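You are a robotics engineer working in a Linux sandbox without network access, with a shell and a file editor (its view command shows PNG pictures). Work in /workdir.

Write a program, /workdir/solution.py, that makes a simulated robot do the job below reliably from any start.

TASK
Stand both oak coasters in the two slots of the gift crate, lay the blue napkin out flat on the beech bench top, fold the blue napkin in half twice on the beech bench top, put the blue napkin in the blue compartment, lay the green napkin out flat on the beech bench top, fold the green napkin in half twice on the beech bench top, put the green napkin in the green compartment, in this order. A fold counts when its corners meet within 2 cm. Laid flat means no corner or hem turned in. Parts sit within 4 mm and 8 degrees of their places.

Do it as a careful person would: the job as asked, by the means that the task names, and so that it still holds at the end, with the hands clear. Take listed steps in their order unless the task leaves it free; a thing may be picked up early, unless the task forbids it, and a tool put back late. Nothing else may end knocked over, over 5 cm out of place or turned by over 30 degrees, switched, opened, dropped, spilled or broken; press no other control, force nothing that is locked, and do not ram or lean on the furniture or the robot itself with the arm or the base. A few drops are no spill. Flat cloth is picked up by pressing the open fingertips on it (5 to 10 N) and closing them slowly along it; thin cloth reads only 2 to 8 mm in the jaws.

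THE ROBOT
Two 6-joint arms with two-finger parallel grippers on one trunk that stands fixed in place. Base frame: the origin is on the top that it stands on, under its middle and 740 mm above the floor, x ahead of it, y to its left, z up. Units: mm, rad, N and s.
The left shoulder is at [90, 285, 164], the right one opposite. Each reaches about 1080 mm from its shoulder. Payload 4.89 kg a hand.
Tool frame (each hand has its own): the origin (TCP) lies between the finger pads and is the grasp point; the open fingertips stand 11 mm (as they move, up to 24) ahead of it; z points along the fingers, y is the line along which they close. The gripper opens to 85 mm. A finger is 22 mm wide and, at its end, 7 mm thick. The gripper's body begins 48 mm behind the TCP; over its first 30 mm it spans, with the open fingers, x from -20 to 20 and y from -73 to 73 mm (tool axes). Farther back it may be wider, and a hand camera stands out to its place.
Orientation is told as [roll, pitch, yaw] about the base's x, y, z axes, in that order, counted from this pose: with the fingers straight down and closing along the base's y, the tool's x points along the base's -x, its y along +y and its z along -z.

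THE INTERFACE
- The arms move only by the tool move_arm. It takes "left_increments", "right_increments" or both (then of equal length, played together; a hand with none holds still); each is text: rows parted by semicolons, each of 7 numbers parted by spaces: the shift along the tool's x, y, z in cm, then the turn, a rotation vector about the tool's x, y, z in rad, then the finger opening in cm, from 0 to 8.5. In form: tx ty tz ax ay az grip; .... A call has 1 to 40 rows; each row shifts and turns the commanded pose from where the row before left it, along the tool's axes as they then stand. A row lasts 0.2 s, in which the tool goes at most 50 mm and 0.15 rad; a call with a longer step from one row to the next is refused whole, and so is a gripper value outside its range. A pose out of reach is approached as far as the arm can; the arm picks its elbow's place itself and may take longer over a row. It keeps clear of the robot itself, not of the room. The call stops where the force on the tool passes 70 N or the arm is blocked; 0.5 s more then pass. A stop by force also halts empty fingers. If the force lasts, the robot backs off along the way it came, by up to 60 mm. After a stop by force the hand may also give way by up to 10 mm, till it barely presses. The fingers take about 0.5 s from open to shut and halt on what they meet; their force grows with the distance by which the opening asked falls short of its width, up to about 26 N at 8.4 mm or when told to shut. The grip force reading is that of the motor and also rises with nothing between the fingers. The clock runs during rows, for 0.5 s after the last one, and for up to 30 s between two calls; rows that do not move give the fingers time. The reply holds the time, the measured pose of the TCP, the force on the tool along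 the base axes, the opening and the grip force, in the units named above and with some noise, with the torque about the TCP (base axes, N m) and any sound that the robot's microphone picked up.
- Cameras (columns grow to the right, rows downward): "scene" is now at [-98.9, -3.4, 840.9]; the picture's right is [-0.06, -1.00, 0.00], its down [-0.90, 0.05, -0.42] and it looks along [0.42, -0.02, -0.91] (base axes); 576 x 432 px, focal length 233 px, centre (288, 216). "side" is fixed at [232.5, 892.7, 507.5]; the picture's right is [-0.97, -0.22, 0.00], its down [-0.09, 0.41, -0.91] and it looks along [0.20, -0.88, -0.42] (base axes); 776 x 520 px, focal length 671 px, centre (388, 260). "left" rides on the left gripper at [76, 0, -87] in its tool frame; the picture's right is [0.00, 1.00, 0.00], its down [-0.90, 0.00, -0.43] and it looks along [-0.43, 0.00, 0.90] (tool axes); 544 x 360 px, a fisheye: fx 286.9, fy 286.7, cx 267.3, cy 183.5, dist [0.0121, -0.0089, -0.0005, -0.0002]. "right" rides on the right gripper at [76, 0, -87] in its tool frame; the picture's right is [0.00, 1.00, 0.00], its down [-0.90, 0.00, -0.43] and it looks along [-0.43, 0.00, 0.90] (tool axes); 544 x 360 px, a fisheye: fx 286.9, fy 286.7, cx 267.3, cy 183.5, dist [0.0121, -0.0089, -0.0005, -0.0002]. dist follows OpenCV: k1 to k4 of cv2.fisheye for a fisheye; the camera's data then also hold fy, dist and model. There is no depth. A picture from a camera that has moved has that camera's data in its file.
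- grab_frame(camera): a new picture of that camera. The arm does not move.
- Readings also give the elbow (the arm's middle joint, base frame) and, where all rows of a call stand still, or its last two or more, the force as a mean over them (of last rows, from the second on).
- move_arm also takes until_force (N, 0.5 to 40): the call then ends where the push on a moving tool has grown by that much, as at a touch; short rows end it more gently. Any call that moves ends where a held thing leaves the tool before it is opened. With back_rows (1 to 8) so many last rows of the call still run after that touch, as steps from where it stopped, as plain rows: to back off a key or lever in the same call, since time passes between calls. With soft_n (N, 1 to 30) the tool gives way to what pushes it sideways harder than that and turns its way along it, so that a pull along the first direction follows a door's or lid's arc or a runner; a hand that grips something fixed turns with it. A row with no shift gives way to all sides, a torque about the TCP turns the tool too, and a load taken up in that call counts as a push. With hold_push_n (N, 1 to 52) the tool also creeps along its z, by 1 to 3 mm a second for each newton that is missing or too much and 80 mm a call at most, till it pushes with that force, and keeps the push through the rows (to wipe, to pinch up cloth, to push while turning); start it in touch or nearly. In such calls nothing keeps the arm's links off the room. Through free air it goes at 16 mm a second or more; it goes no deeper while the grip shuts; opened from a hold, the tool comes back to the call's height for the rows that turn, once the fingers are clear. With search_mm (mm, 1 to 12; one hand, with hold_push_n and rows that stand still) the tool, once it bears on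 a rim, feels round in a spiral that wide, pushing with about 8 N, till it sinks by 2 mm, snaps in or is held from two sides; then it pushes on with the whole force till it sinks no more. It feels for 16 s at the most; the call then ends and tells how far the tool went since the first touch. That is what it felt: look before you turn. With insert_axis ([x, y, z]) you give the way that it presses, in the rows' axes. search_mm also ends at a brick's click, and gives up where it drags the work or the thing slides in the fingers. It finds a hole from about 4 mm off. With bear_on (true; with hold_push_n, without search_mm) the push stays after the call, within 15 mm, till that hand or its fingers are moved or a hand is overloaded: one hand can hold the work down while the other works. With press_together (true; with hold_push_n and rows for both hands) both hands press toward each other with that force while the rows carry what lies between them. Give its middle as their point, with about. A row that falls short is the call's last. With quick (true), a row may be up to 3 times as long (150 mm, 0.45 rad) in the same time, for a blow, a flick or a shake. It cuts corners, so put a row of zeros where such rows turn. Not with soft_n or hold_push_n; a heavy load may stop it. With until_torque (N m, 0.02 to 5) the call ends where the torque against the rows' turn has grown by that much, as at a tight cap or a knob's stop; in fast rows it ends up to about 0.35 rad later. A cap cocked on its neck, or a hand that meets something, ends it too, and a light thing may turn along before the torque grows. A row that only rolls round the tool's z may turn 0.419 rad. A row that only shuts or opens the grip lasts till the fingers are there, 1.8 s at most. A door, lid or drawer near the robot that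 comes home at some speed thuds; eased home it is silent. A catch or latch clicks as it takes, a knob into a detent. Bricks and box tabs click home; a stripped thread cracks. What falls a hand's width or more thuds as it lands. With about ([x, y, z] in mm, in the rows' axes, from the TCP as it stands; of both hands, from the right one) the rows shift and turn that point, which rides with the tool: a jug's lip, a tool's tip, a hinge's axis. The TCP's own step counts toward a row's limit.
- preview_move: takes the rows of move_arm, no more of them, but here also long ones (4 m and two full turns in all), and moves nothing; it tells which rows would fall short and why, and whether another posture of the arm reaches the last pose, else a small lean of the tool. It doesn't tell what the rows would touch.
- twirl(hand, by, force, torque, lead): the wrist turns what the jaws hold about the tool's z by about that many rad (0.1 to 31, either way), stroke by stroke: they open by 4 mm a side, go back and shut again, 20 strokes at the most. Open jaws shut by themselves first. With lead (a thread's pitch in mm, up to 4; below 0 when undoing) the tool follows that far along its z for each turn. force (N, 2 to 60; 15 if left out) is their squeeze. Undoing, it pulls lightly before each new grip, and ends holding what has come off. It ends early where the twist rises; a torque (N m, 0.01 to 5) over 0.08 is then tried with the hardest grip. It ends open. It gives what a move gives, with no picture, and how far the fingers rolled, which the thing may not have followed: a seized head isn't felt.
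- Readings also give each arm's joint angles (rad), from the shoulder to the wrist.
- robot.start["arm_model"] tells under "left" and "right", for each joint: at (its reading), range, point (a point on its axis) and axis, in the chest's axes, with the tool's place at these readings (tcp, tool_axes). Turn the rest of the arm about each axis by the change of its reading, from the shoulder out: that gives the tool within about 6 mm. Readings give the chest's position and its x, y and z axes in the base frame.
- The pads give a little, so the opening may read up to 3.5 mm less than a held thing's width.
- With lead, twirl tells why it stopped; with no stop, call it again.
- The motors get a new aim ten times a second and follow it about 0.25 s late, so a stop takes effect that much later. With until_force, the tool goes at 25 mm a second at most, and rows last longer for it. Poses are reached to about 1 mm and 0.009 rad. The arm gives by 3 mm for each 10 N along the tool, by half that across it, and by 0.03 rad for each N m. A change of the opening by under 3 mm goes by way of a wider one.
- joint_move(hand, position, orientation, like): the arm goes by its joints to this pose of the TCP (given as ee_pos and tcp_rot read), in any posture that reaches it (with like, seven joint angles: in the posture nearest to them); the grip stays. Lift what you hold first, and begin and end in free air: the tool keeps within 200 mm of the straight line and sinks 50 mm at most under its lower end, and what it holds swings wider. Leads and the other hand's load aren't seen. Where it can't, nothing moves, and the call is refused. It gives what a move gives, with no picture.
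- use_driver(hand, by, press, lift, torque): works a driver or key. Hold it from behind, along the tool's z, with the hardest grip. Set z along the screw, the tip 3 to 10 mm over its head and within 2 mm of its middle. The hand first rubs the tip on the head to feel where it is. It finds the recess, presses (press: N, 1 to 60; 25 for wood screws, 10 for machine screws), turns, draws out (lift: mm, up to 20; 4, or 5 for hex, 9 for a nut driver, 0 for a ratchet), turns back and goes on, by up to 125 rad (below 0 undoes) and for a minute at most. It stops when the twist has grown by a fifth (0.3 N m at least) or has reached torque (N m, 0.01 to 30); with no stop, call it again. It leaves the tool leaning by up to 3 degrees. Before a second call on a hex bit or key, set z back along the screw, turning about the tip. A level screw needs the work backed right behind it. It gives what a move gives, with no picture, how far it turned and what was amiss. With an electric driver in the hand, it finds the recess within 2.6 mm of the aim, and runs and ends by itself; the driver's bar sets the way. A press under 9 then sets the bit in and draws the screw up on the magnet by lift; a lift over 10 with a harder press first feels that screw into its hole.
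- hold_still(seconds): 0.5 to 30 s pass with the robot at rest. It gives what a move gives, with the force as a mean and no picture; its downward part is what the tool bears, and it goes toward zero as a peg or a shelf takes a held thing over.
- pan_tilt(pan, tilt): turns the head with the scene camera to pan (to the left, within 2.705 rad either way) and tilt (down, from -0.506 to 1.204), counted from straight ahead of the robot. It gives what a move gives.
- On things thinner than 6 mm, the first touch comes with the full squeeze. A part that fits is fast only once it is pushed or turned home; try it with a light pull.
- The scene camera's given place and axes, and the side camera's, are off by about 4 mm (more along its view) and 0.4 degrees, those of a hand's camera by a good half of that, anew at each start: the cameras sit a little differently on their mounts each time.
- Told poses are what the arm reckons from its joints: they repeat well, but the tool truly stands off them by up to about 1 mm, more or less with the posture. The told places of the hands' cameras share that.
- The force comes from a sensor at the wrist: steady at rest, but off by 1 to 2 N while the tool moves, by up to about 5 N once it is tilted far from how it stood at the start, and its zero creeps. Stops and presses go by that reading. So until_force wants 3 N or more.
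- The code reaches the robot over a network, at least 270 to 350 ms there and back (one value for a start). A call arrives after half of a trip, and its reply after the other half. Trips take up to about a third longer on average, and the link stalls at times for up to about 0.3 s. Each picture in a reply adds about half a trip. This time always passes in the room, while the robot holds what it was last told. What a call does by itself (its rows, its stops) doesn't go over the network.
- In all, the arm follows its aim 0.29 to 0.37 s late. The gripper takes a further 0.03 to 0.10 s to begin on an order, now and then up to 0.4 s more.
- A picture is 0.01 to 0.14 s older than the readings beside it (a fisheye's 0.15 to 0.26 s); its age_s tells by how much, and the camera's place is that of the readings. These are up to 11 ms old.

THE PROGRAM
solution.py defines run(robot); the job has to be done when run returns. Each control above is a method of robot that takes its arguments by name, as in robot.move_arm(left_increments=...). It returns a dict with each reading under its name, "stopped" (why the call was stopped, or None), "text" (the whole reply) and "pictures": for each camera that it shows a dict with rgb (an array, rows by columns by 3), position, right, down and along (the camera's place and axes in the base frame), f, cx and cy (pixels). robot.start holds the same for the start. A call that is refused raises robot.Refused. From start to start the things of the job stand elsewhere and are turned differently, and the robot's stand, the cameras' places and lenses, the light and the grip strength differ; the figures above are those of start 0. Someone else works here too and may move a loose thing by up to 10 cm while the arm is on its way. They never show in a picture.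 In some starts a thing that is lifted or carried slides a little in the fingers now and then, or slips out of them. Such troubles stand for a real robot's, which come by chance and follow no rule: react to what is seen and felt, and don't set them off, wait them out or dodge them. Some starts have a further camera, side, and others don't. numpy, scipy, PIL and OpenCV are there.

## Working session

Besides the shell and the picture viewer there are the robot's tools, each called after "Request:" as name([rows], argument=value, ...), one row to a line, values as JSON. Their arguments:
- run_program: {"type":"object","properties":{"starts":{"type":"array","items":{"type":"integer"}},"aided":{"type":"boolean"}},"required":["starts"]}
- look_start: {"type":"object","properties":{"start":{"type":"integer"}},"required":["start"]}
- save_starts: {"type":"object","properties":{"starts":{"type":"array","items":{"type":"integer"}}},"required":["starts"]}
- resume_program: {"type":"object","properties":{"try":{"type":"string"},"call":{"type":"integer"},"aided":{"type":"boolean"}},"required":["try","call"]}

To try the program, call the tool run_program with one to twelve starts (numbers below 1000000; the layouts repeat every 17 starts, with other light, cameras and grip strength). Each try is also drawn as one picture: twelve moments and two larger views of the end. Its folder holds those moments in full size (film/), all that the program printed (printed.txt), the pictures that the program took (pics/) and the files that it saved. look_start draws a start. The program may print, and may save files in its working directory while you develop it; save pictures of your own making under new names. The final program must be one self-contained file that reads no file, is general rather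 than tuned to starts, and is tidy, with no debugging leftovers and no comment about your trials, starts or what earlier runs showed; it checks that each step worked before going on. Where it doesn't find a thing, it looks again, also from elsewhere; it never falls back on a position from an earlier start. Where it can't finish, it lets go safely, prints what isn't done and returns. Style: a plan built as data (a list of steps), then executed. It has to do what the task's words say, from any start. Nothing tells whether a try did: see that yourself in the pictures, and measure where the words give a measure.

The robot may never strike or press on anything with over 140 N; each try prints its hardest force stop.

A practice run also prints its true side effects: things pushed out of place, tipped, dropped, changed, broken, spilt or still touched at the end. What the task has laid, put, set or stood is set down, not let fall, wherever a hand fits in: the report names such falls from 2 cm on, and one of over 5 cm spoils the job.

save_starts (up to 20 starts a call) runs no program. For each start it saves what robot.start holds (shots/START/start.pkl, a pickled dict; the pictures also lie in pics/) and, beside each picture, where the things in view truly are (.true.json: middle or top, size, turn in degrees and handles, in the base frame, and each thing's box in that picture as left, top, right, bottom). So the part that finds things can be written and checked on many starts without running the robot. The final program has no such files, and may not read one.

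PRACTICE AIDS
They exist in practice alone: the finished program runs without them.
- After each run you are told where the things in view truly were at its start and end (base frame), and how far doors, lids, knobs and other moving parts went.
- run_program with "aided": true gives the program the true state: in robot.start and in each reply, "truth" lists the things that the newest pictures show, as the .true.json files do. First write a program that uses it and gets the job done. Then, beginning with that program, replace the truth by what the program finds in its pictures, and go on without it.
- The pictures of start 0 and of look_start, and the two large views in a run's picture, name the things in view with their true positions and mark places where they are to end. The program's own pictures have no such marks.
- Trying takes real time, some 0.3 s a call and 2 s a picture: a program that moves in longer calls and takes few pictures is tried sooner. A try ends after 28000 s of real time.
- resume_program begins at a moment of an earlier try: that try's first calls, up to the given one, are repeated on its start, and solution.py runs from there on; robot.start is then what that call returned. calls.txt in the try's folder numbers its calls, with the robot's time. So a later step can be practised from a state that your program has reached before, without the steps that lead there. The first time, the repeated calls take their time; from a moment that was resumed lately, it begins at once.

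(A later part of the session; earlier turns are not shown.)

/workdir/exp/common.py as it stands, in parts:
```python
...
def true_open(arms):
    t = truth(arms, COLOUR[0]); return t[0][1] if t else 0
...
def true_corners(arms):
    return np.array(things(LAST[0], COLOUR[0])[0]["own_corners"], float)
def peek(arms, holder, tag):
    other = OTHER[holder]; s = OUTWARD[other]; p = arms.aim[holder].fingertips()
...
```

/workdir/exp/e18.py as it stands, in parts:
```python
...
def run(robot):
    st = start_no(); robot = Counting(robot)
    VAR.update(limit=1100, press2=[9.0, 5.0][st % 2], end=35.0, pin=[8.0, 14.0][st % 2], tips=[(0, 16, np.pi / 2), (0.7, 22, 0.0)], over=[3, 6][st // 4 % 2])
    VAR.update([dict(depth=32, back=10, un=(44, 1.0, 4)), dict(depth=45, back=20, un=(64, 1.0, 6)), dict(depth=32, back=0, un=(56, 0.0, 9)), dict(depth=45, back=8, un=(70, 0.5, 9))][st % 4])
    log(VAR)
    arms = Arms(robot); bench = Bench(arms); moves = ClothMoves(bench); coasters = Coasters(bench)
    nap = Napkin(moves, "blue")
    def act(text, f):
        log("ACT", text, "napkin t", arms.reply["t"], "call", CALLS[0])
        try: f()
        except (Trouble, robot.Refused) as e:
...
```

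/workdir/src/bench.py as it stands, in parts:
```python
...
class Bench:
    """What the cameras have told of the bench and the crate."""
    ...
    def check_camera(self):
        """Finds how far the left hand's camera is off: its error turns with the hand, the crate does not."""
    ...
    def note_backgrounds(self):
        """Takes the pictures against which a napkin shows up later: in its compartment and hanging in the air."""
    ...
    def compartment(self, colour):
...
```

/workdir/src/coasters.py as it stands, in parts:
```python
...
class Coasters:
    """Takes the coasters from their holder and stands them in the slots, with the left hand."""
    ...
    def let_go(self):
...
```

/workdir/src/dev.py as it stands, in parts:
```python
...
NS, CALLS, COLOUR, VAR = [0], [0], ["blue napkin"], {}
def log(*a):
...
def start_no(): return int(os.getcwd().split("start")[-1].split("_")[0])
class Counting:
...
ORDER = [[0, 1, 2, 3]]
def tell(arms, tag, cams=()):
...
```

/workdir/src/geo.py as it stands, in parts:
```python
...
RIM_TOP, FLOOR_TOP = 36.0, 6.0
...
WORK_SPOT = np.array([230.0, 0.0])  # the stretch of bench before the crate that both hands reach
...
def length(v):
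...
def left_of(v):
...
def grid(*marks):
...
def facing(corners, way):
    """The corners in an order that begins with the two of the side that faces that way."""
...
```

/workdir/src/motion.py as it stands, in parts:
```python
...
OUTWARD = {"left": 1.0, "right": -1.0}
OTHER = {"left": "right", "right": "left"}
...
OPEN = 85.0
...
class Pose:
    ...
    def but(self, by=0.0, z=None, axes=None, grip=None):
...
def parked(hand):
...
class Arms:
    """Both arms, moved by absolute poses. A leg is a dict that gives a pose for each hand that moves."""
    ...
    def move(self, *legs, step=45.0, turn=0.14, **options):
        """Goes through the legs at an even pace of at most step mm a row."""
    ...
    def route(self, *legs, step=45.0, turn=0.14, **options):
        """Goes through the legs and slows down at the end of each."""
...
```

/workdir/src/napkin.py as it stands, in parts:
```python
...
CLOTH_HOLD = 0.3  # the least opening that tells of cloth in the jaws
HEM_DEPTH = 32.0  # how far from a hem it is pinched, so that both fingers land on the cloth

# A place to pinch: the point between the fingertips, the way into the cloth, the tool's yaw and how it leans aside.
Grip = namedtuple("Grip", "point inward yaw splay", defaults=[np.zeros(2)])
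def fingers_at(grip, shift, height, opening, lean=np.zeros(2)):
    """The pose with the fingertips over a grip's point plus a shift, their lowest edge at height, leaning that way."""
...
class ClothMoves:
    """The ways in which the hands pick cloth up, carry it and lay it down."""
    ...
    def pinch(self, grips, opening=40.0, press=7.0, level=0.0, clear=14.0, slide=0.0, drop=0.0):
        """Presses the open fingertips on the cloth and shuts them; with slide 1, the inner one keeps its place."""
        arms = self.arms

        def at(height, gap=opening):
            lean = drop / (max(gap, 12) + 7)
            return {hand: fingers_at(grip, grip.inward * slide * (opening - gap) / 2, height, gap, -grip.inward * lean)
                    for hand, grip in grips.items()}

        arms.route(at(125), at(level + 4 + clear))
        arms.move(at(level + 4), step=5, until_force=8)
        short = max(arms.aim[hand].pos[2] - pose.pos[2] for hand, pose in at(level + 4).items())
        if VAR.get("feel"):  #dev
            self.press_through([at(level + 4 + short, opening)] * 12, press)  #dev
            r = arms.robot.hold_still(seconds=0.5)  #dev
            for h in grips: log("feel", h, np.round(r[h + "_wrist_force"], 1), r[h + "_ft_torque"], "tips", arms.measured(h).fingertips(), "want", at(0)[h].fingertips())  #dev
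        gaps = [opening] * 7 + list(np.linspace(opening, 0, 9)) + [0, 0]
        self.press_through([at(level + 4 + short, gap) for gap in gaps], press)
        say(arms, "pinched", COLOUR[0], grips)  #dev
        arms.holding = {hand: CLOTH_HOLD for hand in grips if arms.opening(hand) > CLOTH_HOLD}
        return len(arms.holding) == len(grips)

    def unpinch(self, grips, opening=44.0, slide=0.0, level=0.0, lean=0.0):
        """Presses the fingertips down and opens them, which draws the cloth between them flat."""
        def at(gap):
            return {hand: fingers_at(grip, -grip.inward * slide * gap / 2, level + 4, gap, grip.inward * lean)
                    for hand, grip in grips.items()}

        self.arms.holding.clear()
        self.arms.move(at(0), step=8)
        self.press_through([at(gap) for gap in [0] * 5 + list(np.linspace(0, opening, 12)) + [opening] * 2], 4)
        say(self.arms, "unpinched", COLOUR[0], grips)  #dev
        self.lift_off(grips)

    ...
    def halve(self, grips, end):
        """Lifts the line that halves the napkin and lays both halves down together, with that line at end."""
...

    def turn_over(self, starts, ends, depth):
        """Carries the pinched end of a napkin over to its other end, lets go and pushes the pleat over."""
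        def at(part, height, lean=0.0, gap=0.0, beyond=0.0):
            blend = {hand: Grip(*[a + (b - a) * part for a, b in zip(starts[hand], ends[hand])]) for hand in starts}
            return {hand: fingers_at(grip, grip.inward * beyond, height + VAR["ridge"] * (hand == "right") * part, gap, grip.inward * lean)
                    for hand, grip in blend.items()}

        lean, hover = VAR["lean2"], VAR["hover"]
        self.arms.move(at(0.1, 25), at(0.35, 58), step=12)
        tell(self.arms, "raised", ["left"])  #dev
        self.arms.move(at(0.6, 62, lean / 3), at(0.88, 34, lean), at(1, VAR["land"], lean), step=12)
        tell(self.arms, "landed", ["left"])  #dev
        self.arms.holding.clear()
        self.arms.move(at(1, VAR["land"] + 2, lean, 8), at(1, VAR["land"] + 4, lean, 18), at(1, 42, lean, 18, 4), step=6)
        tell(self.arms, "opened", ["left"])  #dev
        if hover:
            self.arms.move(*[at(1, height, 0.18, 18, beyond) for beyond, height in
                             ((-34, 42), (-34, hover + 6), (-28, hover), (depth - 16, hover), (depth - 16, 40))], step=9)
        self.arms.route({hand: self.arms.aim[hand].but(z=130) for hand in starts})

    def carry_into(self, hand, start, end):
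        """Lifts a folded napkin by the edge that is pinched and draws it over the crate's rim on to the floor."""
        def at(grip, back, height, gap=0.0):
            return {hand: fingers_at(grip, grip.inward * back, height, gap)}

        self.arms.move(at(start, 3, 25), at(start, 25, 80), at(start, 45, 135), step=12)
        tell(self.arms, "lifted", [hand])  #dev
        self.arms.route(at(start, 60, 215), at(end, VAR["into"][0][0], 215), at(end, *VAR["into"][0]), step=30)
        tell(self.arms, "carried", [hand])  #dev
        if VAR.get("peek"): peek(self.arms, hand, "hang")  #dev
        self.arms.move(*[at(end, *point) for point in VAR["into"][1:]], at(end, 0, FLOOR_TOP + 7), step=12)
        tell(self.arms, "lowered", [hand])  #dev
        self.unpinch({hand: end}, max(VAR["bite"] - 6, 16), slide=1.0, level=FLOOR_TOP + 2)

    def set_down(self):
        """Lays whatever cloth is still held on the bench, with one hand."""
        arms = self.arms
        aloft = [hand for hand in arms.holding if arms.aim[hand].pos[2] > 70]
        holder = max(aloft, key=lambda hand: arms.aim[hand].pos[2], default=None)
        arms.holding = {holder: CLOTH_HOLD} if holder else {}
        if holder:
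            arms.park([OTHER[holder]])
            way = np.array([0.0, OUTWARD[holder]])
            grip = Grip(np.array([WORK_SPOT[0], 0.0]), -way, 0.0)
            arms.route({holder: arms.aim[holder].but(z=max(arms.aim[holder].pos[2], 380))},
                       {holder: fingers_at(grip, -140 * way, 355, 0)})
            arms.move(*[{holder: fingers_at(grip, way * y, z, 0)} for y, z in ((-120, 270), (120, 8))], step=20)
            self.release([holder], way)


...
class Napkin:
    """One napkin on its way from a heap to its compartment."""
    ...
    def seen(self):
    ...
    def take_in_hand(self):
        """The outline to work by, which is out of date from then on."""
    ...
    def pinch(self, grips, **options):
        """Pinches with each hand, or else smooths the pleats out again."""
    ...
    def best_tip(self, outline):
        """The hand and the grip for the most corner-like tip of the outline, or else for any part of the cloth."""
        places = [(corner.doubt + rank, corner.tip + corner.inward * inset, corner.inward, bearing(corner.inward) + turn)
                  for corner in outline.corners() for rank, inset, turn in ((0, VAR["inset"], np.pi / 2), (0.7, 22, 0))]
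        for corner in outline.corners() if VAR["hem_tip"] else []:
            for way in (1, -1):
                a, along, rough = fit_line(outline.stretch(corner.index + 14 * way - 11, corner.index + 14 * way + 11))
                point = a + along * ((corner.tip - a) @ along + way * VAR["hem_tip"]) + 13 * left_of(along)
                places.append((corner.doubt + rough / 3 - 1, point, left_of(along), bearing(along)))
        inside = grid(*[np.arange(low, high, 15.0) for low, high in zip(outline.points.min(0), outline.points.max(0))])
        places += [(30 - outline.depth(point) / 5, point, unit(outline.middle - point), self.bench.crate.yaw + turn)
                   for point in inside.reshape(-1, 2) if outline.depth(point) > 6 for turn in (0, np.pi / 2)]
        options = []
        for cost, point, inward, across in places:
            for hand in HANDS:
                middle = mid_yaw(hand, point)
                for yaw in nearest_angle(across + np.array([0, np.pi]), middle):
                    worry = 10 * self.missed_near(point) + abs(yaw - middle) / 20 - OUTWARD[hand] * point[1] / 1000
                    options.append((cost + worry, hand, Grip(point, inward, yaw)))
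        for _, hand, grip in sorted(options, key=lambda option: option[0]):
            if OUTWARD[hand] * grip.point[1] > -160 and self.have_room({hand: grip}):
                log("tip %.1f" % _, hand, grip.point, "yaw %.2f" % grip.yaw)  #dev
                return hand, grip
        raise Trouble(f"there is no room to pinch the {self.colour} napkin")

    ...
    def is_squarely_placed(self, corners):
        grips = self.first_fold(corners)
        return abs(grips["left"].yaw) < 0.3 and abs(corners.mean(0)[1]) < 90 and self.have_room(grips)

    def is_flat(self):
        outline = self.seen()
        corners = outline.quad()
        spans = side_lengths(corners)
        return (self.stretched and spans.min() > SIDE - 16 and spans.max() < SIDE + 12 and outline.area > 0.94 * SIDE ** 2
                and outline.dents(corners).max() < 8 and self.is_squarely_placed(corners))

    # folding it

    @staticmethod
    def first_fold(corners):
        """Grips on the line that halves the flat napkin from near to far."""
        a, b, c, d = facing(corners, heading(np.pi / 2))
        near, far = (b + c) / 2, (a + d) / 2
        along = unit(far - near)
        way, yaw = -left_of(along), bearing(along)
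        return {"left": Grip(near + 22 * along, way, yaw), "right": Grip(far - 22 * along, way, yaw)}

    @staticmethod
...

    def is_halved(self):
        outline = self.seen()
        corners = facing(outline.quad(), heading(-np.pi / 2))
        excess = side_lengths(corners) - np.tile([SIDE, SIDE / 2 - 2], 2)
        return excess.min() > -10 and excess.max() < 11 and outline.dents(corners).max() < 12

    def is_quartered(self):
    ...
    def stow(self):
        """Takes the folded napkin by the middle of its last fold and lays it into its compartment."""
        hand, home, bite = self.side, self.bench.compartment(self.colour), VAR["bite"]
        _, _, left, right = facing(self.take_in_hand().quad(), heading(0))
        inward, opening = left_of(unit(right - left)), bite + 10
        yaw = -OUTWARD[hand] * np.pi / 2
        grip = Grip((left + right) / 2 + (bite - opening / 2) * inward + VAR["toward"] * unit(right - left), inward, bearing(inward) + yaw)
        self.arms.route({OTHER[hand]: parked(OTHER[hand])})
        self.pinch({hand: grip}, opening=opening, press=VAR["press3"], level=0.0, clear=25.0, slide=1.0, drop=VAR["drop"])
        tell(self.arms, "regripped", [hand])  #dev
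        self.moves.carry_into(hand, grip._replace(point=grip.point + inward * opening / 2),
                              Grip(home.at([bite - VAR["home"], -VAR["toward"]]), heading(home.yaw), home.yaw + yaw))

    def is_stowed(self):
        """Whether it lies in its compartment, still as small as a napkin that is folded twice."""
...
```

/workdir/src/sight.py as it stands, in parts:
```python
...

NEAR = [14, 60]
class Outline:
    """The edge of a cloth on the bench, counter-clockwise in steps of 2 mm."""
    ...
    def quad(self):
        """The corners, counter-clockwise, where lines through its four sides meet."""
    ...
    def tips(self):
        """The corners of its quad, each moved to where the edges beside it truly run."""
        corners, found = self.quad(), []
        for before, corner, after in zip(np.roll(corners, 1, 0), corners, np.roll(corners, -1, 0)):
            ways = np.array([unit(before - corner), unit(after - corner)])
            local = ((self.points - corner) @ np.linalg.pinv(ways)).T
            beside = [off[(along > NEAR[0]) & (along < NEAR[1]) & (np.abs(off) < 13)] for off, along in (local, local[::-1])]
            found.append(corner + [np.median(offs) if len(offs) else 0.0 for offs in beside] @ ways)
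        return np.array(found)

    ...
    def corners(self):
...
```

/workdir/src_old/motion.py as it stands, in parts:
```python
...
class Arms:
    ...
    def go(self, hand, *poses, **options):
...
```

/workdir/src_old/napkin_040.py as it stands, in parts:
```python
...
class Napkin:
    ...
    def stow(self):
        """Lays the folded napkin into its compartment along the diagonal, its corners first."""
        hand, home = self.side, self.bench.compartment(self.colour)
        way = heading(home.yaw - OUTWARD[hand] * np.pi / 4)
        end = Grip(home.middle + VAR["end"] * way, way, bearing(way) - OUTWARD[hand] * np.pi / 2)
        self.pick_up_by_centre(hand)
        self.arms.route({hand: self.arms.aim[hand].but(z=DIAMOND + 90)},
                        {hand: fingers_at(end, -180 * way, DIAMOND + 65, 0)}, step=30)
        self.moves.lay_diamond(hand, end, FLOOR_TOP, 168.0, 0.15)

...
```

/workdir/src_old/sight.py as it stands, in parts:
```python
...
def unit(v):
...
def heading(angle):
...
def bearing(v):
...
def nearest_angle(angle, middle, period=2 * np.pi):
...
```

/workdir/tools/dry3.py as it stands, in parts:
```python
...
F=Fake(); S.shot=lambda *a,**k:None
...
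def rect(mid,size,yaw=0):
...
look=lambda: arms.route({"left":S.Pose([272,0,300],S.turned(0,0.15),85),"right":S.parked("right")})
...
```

View /workdir/view/a.png

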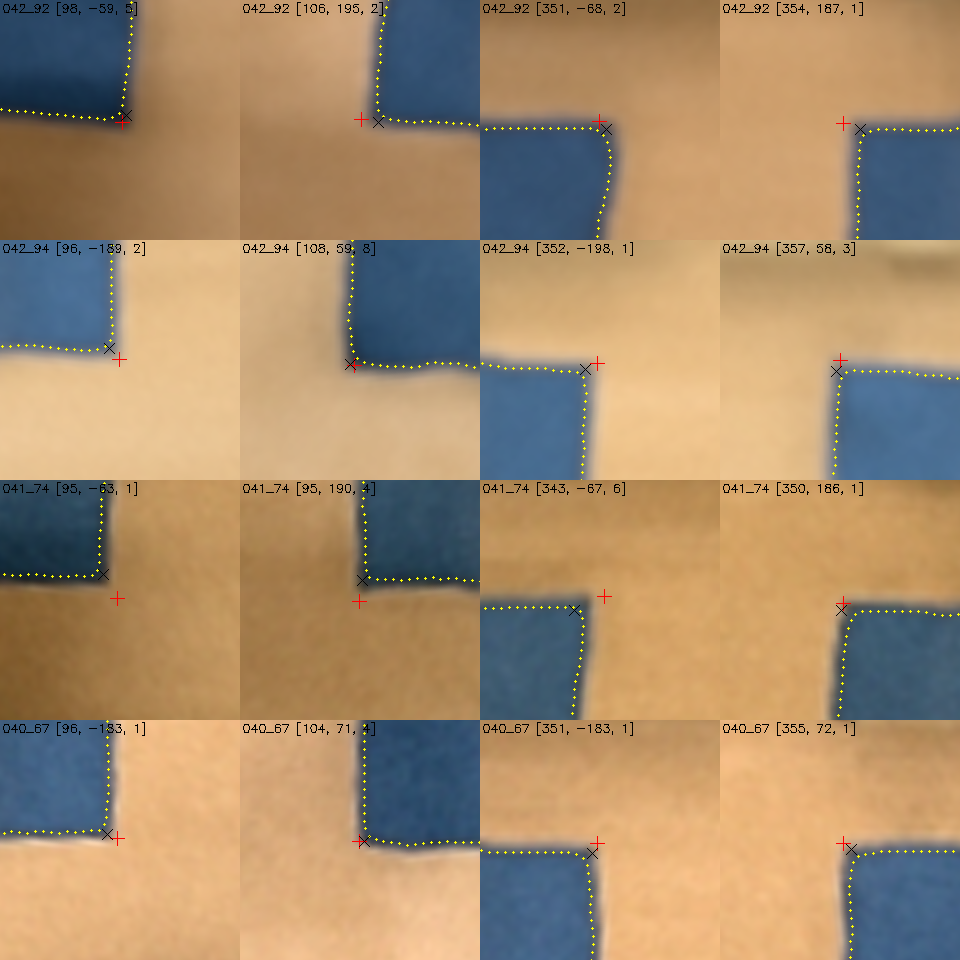

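```bash
cd /workdir
python3 - <<'E'
import re
p='src/sight.py'; s=open(p).read()
s=s.replace('NEAR = [14, 60]\n','').replace('(along > NEAR[0]) & (along < NEAR[1])','(along > 8) & (along < 32)')
open(p,'w').write(s)
p='src/napkin.py'; s=open(p).read()
def rep(a,b):
    global s
    assert s.count(a)==1,(s.count(a),a)
    s=s.replace(a,b)
def between(a,b,new):
    global s
    i=s.index(a); j=s.index(b,i); s=s[:i]+new+s[j:]
between('        if VAR.get("feel"):','        gaps = [opening] * 7','')
rep('''    def unpinch(self, grips, opening=44.0, slide=0.0, level=0.0, lean=0.0):
        """Presses the fingertips down and opens them, which draws the cloth between them flat."""
        def at(gap):
            return {hand: fingers_at(grip, -grip.inward * slide * gap / 2, level + 4, gap, grip.inward * lean)
''','''    def unpinch(self, grips, opening=44.0, slide=0.0, level=0.0, drop=0.0):
        """Presses the fingertips down and opens them, which draws the cloth between them flat."""
        def at(gap):
            lean = drop / (max(gap, 30) + 7)
            return {hand: fingers_at(grip, -grip.inward * slide * gap / 2, level + 4, gap, grip.inward * lean)
''')
between('    def turn_over(self','    def carry_into','''    def turn_over(self, starts, ends):
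        """Carries the pinched end of a napkin over to its other end and lets go."""
        def at(part, height, lean=0.0, gap=0.0, beyond=0.0):
            blend = {hand: Grip(*[a + (b - a) * part for a, b in zip(starts[hand], ends[hand])]) for hand in starts}
            return {hand: fingers_at(grip, grip.inward * beyond, height, gap, grip.inward * lean) for hand, grip in blend.items()}

        lean, land = VAR["lean2"], VAR["land"]
        self.arms.move(at(0.1, 25), at(0.35, 58), step=12)
        tell(self.arms, "raised", list(starts)[:1])  #dev
        self.arms.move(at(0.6, 62, lean / 3), at(0.88, 34, lean), at(1, land, lean), step=12)
        tell(self.arms, "landed", list(starts)[:1])  #dev
        self.arms.holding.clear()
        self.arms.move(at(1, land + 2, lean, 8), at(1, land + 4, lean, 18), at(1, land + 36, lean, 18, 36 * lean), step=6)
        self.arms.route({hand: self.arms.aim[hand].but(z=130) for hand in starts})

''')
rep('''        if VAR.get("peek"): peek(self.arms, hand, "hang")  #dev
''','')
between('        self.arms.route(at(start, 60, 215)','    def set_down','''        self.arms.route(at(start, 60, 215), at(end, 165, 215), at(end, 165, 150), step=30)
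        self.arms.move(*[at(end, *point) for point in ((160, 110), (80, 90), (35, 48), (10, 22), (0, FLOOR_TOP + 7))], step=12)
        tell(self.arms, "lowered", [hand])  #dev
        self.unpinch({hand: end}, BITE - 6, slide=1.0, level=FLOOR_TOP + 2)

''')
rep('''HEM_DEPTH = 32.0  # how far from a hem it is pinched, so that both fingers land on the cloth
''','''HEM_DEPTH = 32.0  # how far from a hem it is pinched, so that both fingers land on the cloth
BITE = 43.0  # how much of a folded napkin's edge is pinched, so that all its layers are held
''')
rep('(0, VAR["inset"], np.pi / 2)','(0, 16, np.pi / 2)')
between('        for corner in outline.corners() if VAR["hem_tip"]','        inside = grid(','')
rep('''        grips = self.first_fold(corners)
        return abs(''','''        grips = self.first_fold(corners)
        return abs(''')
between('    @staticmethod\n    def first_fold','    def is_halved','''    def open_hand(self):
        """The hand on whose side the hems meet in the first fold: the hem by which it was laid down goes underneath."""
        return "right" if self.held_side[1] > 0.5 else "left"

    def first_fold(self, corners):
        """Grips on the line that halves the flat napkin from near to far."""
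        a, b, c, d = facing(corners, heading(np.pi / 2))
        near, far, hand = (b + c) / 2, (a + d) / 2, self.open_hand()
        along = unit(far - near)
        way, yaw = -OUTWARD[hand] * left_of(along), bearing(along)
        return {hand: Grip(near + 22 * along, way, yaw), OTHER[hand]: Grip(far - 22 * along, way, yaw)}

    def ends(self, corners):
        """The near and the far end of a napkin that has been folded, each as its open corner and its other one."""
        far_right, far_left, near_left, near_right = facing(corners, heading(0))
        order = 1 if self.open_hand() == "left" else -1
        return (near_left, near_right)[::order], (far_left, far_right)[::order]

    def end_grips(self, end, depth, aside=0.0):
        """Grips for both hands, side by side, that lie so far beyond an end; the one at the open corner first."""
        hand, out, width = self.open_hand(), unit(end[0] - end[1]), length(end[0] - end[1])
        ahead = -OUTWARD[hand] * left_of(out)
        start = end[0] + depth * ahead + aside * out
        return {hand: Grip(start - VAR["side"] * out, ahead, bearing(-out), VAR["splay"][0] * out),
                OTHER[hand]: Grip(start - max(width - 20, 100) * out, ahead, bearing(out), -VAR["splay"][1] * out)}

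    def fold_once(self):
        grips = self.first_fold(self.take_in_hand().tips())
        self.pinch(grips, opening=39.0, press=9.0)
        self.moves.halve(grips, np.array([WORK_SPOT[0], -42.0 * OUTWARD[self.open_hand()]]))

    def fold_again(self):
        near, far = self.ends(self.take_in_hand().tips())
        opening, depth = VAR["open2"], VAR["flap"] + VAR["open2"]
        log("near", near, "far", far)  #dev
        self.pinch(self.end_grips(near, depth - opening / 2), opening=opening, press=VAR["press2"], level=1.0, slide=1.0, drop=VAR["drop2"])
        tell(self.arms, "gripped", [self.open_hand()])  #dev
        self.moves.turn_over(self.end_grips(near, depth), self.end_grips(far, VAR["beyond"] - depth, VAR["aside"]))
        self.far_end = far

    def iron(self):
        grips = {hand: grip._replace(inward=-grip.inward) for hand, grip in self.end_grips(self.far_end, -VAR["sweep"]).items()}
        self.arms.route(*[{hand: fingers_at(grip, 0, z, 0) for hand, grip in grips.items()} for z in (130, 30)])
        self.moves.unpinch(grips, min(VAR["sweep"] - 4, OPEN), slide=1.0, level=5.0, drop=VAR["drop_iron"])

    def iron_corner(self):
        hand, (corner, other) = self.open_hand(), self.far_end
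        across = unit(other - corner)
        inward = unit(across * VAR["diag"] - OUTWARD[hand] * left_of(across))
        point = corner + 10 * across + inward * 72
        grip = Grip(point, inward, nearest_angle(bearing(inward) + np.pi / 2, -OUTWARD[hand] * np.pi / 2, np.pi))
        self.arms.route({hand: fingers_at(grip, 0, 130, 0), OTHER[hand]: parked(OTHER[hand])}, {hand: fingers_at(grip, 0, 30, 0)})
        self.moves.unpinch({hand: grip}, 68, slide=1.0, level=5.0, drop=VAR["drop_iron"])

''')
rep('''        hand, home, bite = self.side, self.bench.compartment(self.colour), VAR["bite"]
        _, _, left, right = facing(self.take_in_hand().quad(), heading(0))
        inward, opening = left_of(unit(right - left)), bite + 10
''','''        hand, home = self.side, self.bench.compartment(self.colour)
        _, _, left, right = facing(self.take_in_hand().quad(), heading(0))
        inward, opening = left_of(unit(right - left)), BITE + 10
''')
rep('(bite - opening / 2) * inward + VAR["toward"] * unit(right - left), inward','(BITE - opening / 2) * inward, inward')
rep('press=VAR["press3"], level=0.0, clear=25.0, slide=1.0, drop=VAR["drop"])','press=9.0, clear=25.0, slide=1.0, drop=2.2)')
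rep('home.at([bite - VAR["home"], -VAR["toward"]])','home.at([BITE - 75, 0])')
open(p,'w').write(s)
E
cat > exp/e47.py <<'E'
BASE = dict(shots=True, side=20, splay=(0.12, 0.22), open2=40.0, flap=5.0, drop2=0.0, press2=8.0, lean2=0.3, land=12.0, beyond=0.0, aside=3.0,
            sweep=88.0, drop_iron=2.0, diag=0.5)
def order_corners(arms, nap):
    c = true_corners(arms); m = c.mean(0); s = OUTWARD[nap.open_hand()]
    ORDER[0] = sorted(range(4), key=lambda i: (c[i, 0] > m[0], s * c[i, 1] > s * m[1]))
def variant(st, colour="blue"):
    k = st % 12; g = int(colour == "green"); VAR.update(BASE)
    VAR.update([dict(), dict(open2=57.0, flap=-7.0, drop2=1.0), dict(open2=48.0, flap=13.5, sweep=100.0), dict(open2=36.0, flap=-10.0, drop2=1.0, sweep=70.0)][(k + 2 * g + g * (k // 4)) % 4])
    VAR.update([dict(), dict(drop_iron=0.0), dict(drop_iron=4.0)][(k // 4 + g) % 3])
def run(robot):
    st = start_no(); robot = Counting(robot)
    arms = Arms(robot); bench = Bench(arms); moves = ClothMoves(bench); coasters = Coasters(bench)
    def act(nap, text, f, look=True):
        log("ACT", text, "napkin t", arms.reply["t"], "call", CALLS[0]); ok = True
        try: f()
        except (Trouble, robot.Refused) as e:
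            log("TROUBLE", e); let_go(arms, coasters, moves); ok = False
        nap.outline = None
        if look: nap.seen()
        return ok
    try:
        variant(st); bench.check_camera(); bench.note_backgrounds()
        for colour in ("blue", "green"):
            variant(st, colour)
            log("VAR", colour, {k: v for k, v in VAR.items() if v != BASE[k]})
            nap = Napkin(moves, colour); nap.seen(); t0 = arms.reply["t"]
            while arms.reply["t"] < t0 + 230:
                act(nap, "lay", nap.open_up)
                if nap.is_flat(): log("DONE napkin"); break
            if true_open(arms) < 0.85: break
            order_corners(arms, nap); tell(arms, "flat"); log("open hand", nap.open_hand())
            act(nap, "fold", nap.fold_once); tell(arms, "halved"); log("is_halved", nap.is_halved())
            if not 0.42 < true_open(arms) < 0.58: break
            if act(nap, "fold again", nap.fold_again):
                tell(arms, "turned")
                act(nap, "iron", nap.iron); tell(arms, "ironed")
                act(nap, "iron corner", nap.iron_corner); tell(arms, "quartered"); log("is_quartered", nap.is_quartered())
            if not 0.18 < true_open(arms) < 0.36: break
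            ok = act(nap, "put", nap.stow, False); log("is_stowed", nap.is_stowed()); tell(arms, "stowed")
            if not ok: break
    except Exception: log("CRASH", traceback.format_exc()[-900:]); print("crash")
E
cat > tools/cases.py <<'E'
S.tell=lambda *a,**k:None
for colour,s in (("blue",1),("green",-1)):
    nap=S.Napkin(moves,colour); nap.held_side=np.array([0,-s*1.0])
    def do(name,o,f):
        look(); t=F.r['t']; nap.outline=o; print('--',colour,name); f(); print('   %.0f s'%(F.r['t']-t))
    do('f1',rect([228,-65*s],[250,250],0.03),nap.fold_once)
    for yaw in (0.08,-0.08):
        do('f2',rect([228,20*s],[250,123],yaw),nap.fold_again)
        do('iron',None,nap.iron)
        do('corner',None,nap.iron_corner); 
    do('stow',rect([290,20*s],[120,125],0.05),nap.stow)
E
python3 tools/build.py exp/e47.py; for k in 0 1 2 3; do K=$k python3 tools/dry3.py 25 2>&1 | tr '\n' ' '; echo; done; K=2 python3 tools/dry3.py -125 2>&1 | tr '\n' ' '; cat tools/dry2.py
```

```text
built 1571 lines
-- blue f1    25 s -- blue f2    20 s -- blue iron    14 s -- blue corner    13 s -- blue f2    20 s -- blue iron    14 s -- blue corner    13 s -- blue stow    35 s -- green f1    26 s -- green f2    20 s -- green iron    14 s -- green corner    13 s -- green f2    20 s -- green iron    14 s -- green corner    12 s -- green stow    34 s 
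-- blue f1    25 s -- blue f2    20 s -- blue iron    14 s -- blue corner    13 s -- blue f2    20 s -- blue iron    14 s -- blue corner    13 s -- blue stow    35 s -- green f1    26 s -- green f2    20 s -- green iron    14 s -- green corner    12 s -- green f2    20 s -- green iron    14 s -- green corner    12 s -- green stow    34 s 
-- blue f1    25 s -- blue f2    19 s -- blue iron    14 s -- blue corner    13 s -- blue f2    19 s -- blue iron    14 s -- blue corner    13 s -- blue stow    35 s -- green f1    26 s -- green f2    19 s -- green iron    14 s -- green corner    12 s -- green f2    20 s -- green iron    14 s -- green corner    12 s -- green stow    34 s 
-- blue f1    25 s -- blue f2    20 s -- blue iron    13 s -- blue corner    13 s -- blue f2    20 s -- blue iron    14 s -- blue corner    13 s -- blue stow    35 s -- green f1    26 s -- green f2    20 s -- green iron    13 s -- green corner    12 s -- green f2    21 s -- green iron    14 s -- green corner    12 s -- green stow    34 s 
-- blue f1    25 s -- blue f2    19 s -- blue iron    14 s -- blue corner    13 s -- blue f2    19 s -- blue iron    14 s -- blue corner    13 s -- blue stow    35 s -- green f1    26 s -- green f2    19 s -- green iron    14 s -- green corner    12 s -- green f2    20 s -- green iron    14 s -- green corner    12 s -- green stow    34 s import sys,os,glob,json,pickle,inspect,shutil
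import numpy as np
from PIL import Image
# dry2.py start run tag=num,num,... : runs solution.run on a fake robot that replays the pictures of a run by caller
st,run=sys.argv[1],sys.argv[2]
order={a.split('=')[0]:a.split('=')[1].split(',') for a in sys.argv[3:]}
d='/tmp/%s_start%s'%(os.environ.get('N','19'),st); shutil.rmtree(d,ignore_errors=True); os.makedirs(d); os.chdir(d)
sys.path.insert(0,'/workdir'); sys.path.insert(0,'/workdir/src_old')
import solution as S, kin
from scipy.spatial.transform import Rotation as R
def load(f):
    d=json.load(open(f[:-4]+'.json')); d['rgb']=np.array(Image.open(f).convert('RGB')); return d
def find(n):
    r,n=n.split(':') if ':' in n else (run,n)
    return glob.glob('/workdir/runs/%s/snaps/%03d_*.png'%(r,int(n)))[0]
class Fake:
    class Refused(Exception): pass
    def __init__(s):
        s.start=pickle.load(open('/workdir/shots/6/start.pkl','rb')); s.r=dict(s.start); s.held=2.0; s.n={}; s.last=None; s.said=set()
        s.p={h:np.array(s.start[h+'_ee_pos'],float) for h in S.HANDS}; s.R={h:S.turned(0) for h in S.HANDS}
        s.q={h:np.array(s.start[h+'_joint angles'])[kin.J] for h in S.HANDS}
    def move_arm(s,**kw):
        who=[f.function for f in inspect.stack()[1:7] if f.function not in('play','follow','move','route','g')][:1]
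        for h in S.HANDS:
            if h+'_increments' not in kw: continue
            rows=np.array([r.split() for r in kw[h+'_increments'].split(';')],float); assert len(rows)<=40
            rng=np.array([kin.M[h]['range'][j] for j in kin.J]); bad=None; k=3 if kw.get('quick') else 1
            for r in rows:
                if np.linalg.norm(r[:3])>5*k or np.linalg.norm(r[3:6])>0.15*k: print('TOO LONG',who,r)
                s.p[h]=s.p[h]+s.R[h]@r[:3]*10; s.R[h]=s.R[h]@R.from_rotvec(r[3:6]).as_matrix()
                s.q[h],e=kin.ik(h,s.p[h],s.R[h],s.q[h]); m=np.minimum(s.q[h]-rng[:,0],rng[:,1]-s.q[h])
                if e>0.01 or m.min()<0: bad=(s.p[h].round().tolist(),round(e,3),int(m.argmin()),round(m.min(),2))
            if bad: print('REACH',who,h,bad)
            s.r[h+'_ee_pos']=s.p[h].tolist(); s.r[h+'_tcp_rot']=R.from_matrix(s.R[h]@S.FINGERS_DOWN).as_euler('xyz').tolist()
            s.r[h+'_opening']=max(rows[-1,6]*10,s.held)
        s.r['t']+=len(rows)*0.2+0.9; s.r['stopped']=None; s.r['text']=''
        return dict(s.r)
    def hold_still(s,seconds): s.r['t']+=seconds; return dict(s.r)
    def grab_frame(s,camera):
        names=[f.function.replace('_','') for f in inspect.stack()[1:6]]
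        tag=[n for n in names if n not in('g','snap','look')][0]
        fs=[find(n) for n in order[tag]] if tag in order else sorted(glob.glob('/workdir/runs/%s/snaps/*_%s_*.png'%(run,tag)))
        if fs:
            k=s.n.get(tag,0); s.n[tag]=k+1; s.last=load(fs[min(k,len(fs)-1)]); s.r['truth']=s.last.get('truth')
        return dict(s.r,pictures={camera:s.last})
F=Fake()
if 'first' in order: F.start=dict(F.start,truth=load(find(order['first'][0]))['truth'])
S.run(F)
os.system("grep -E -A12 '^CRASH' log.txt; grep -E '^(ACT|TROUBLE|END|DONE|BACK)' log.txt | cut -c1-150")
```

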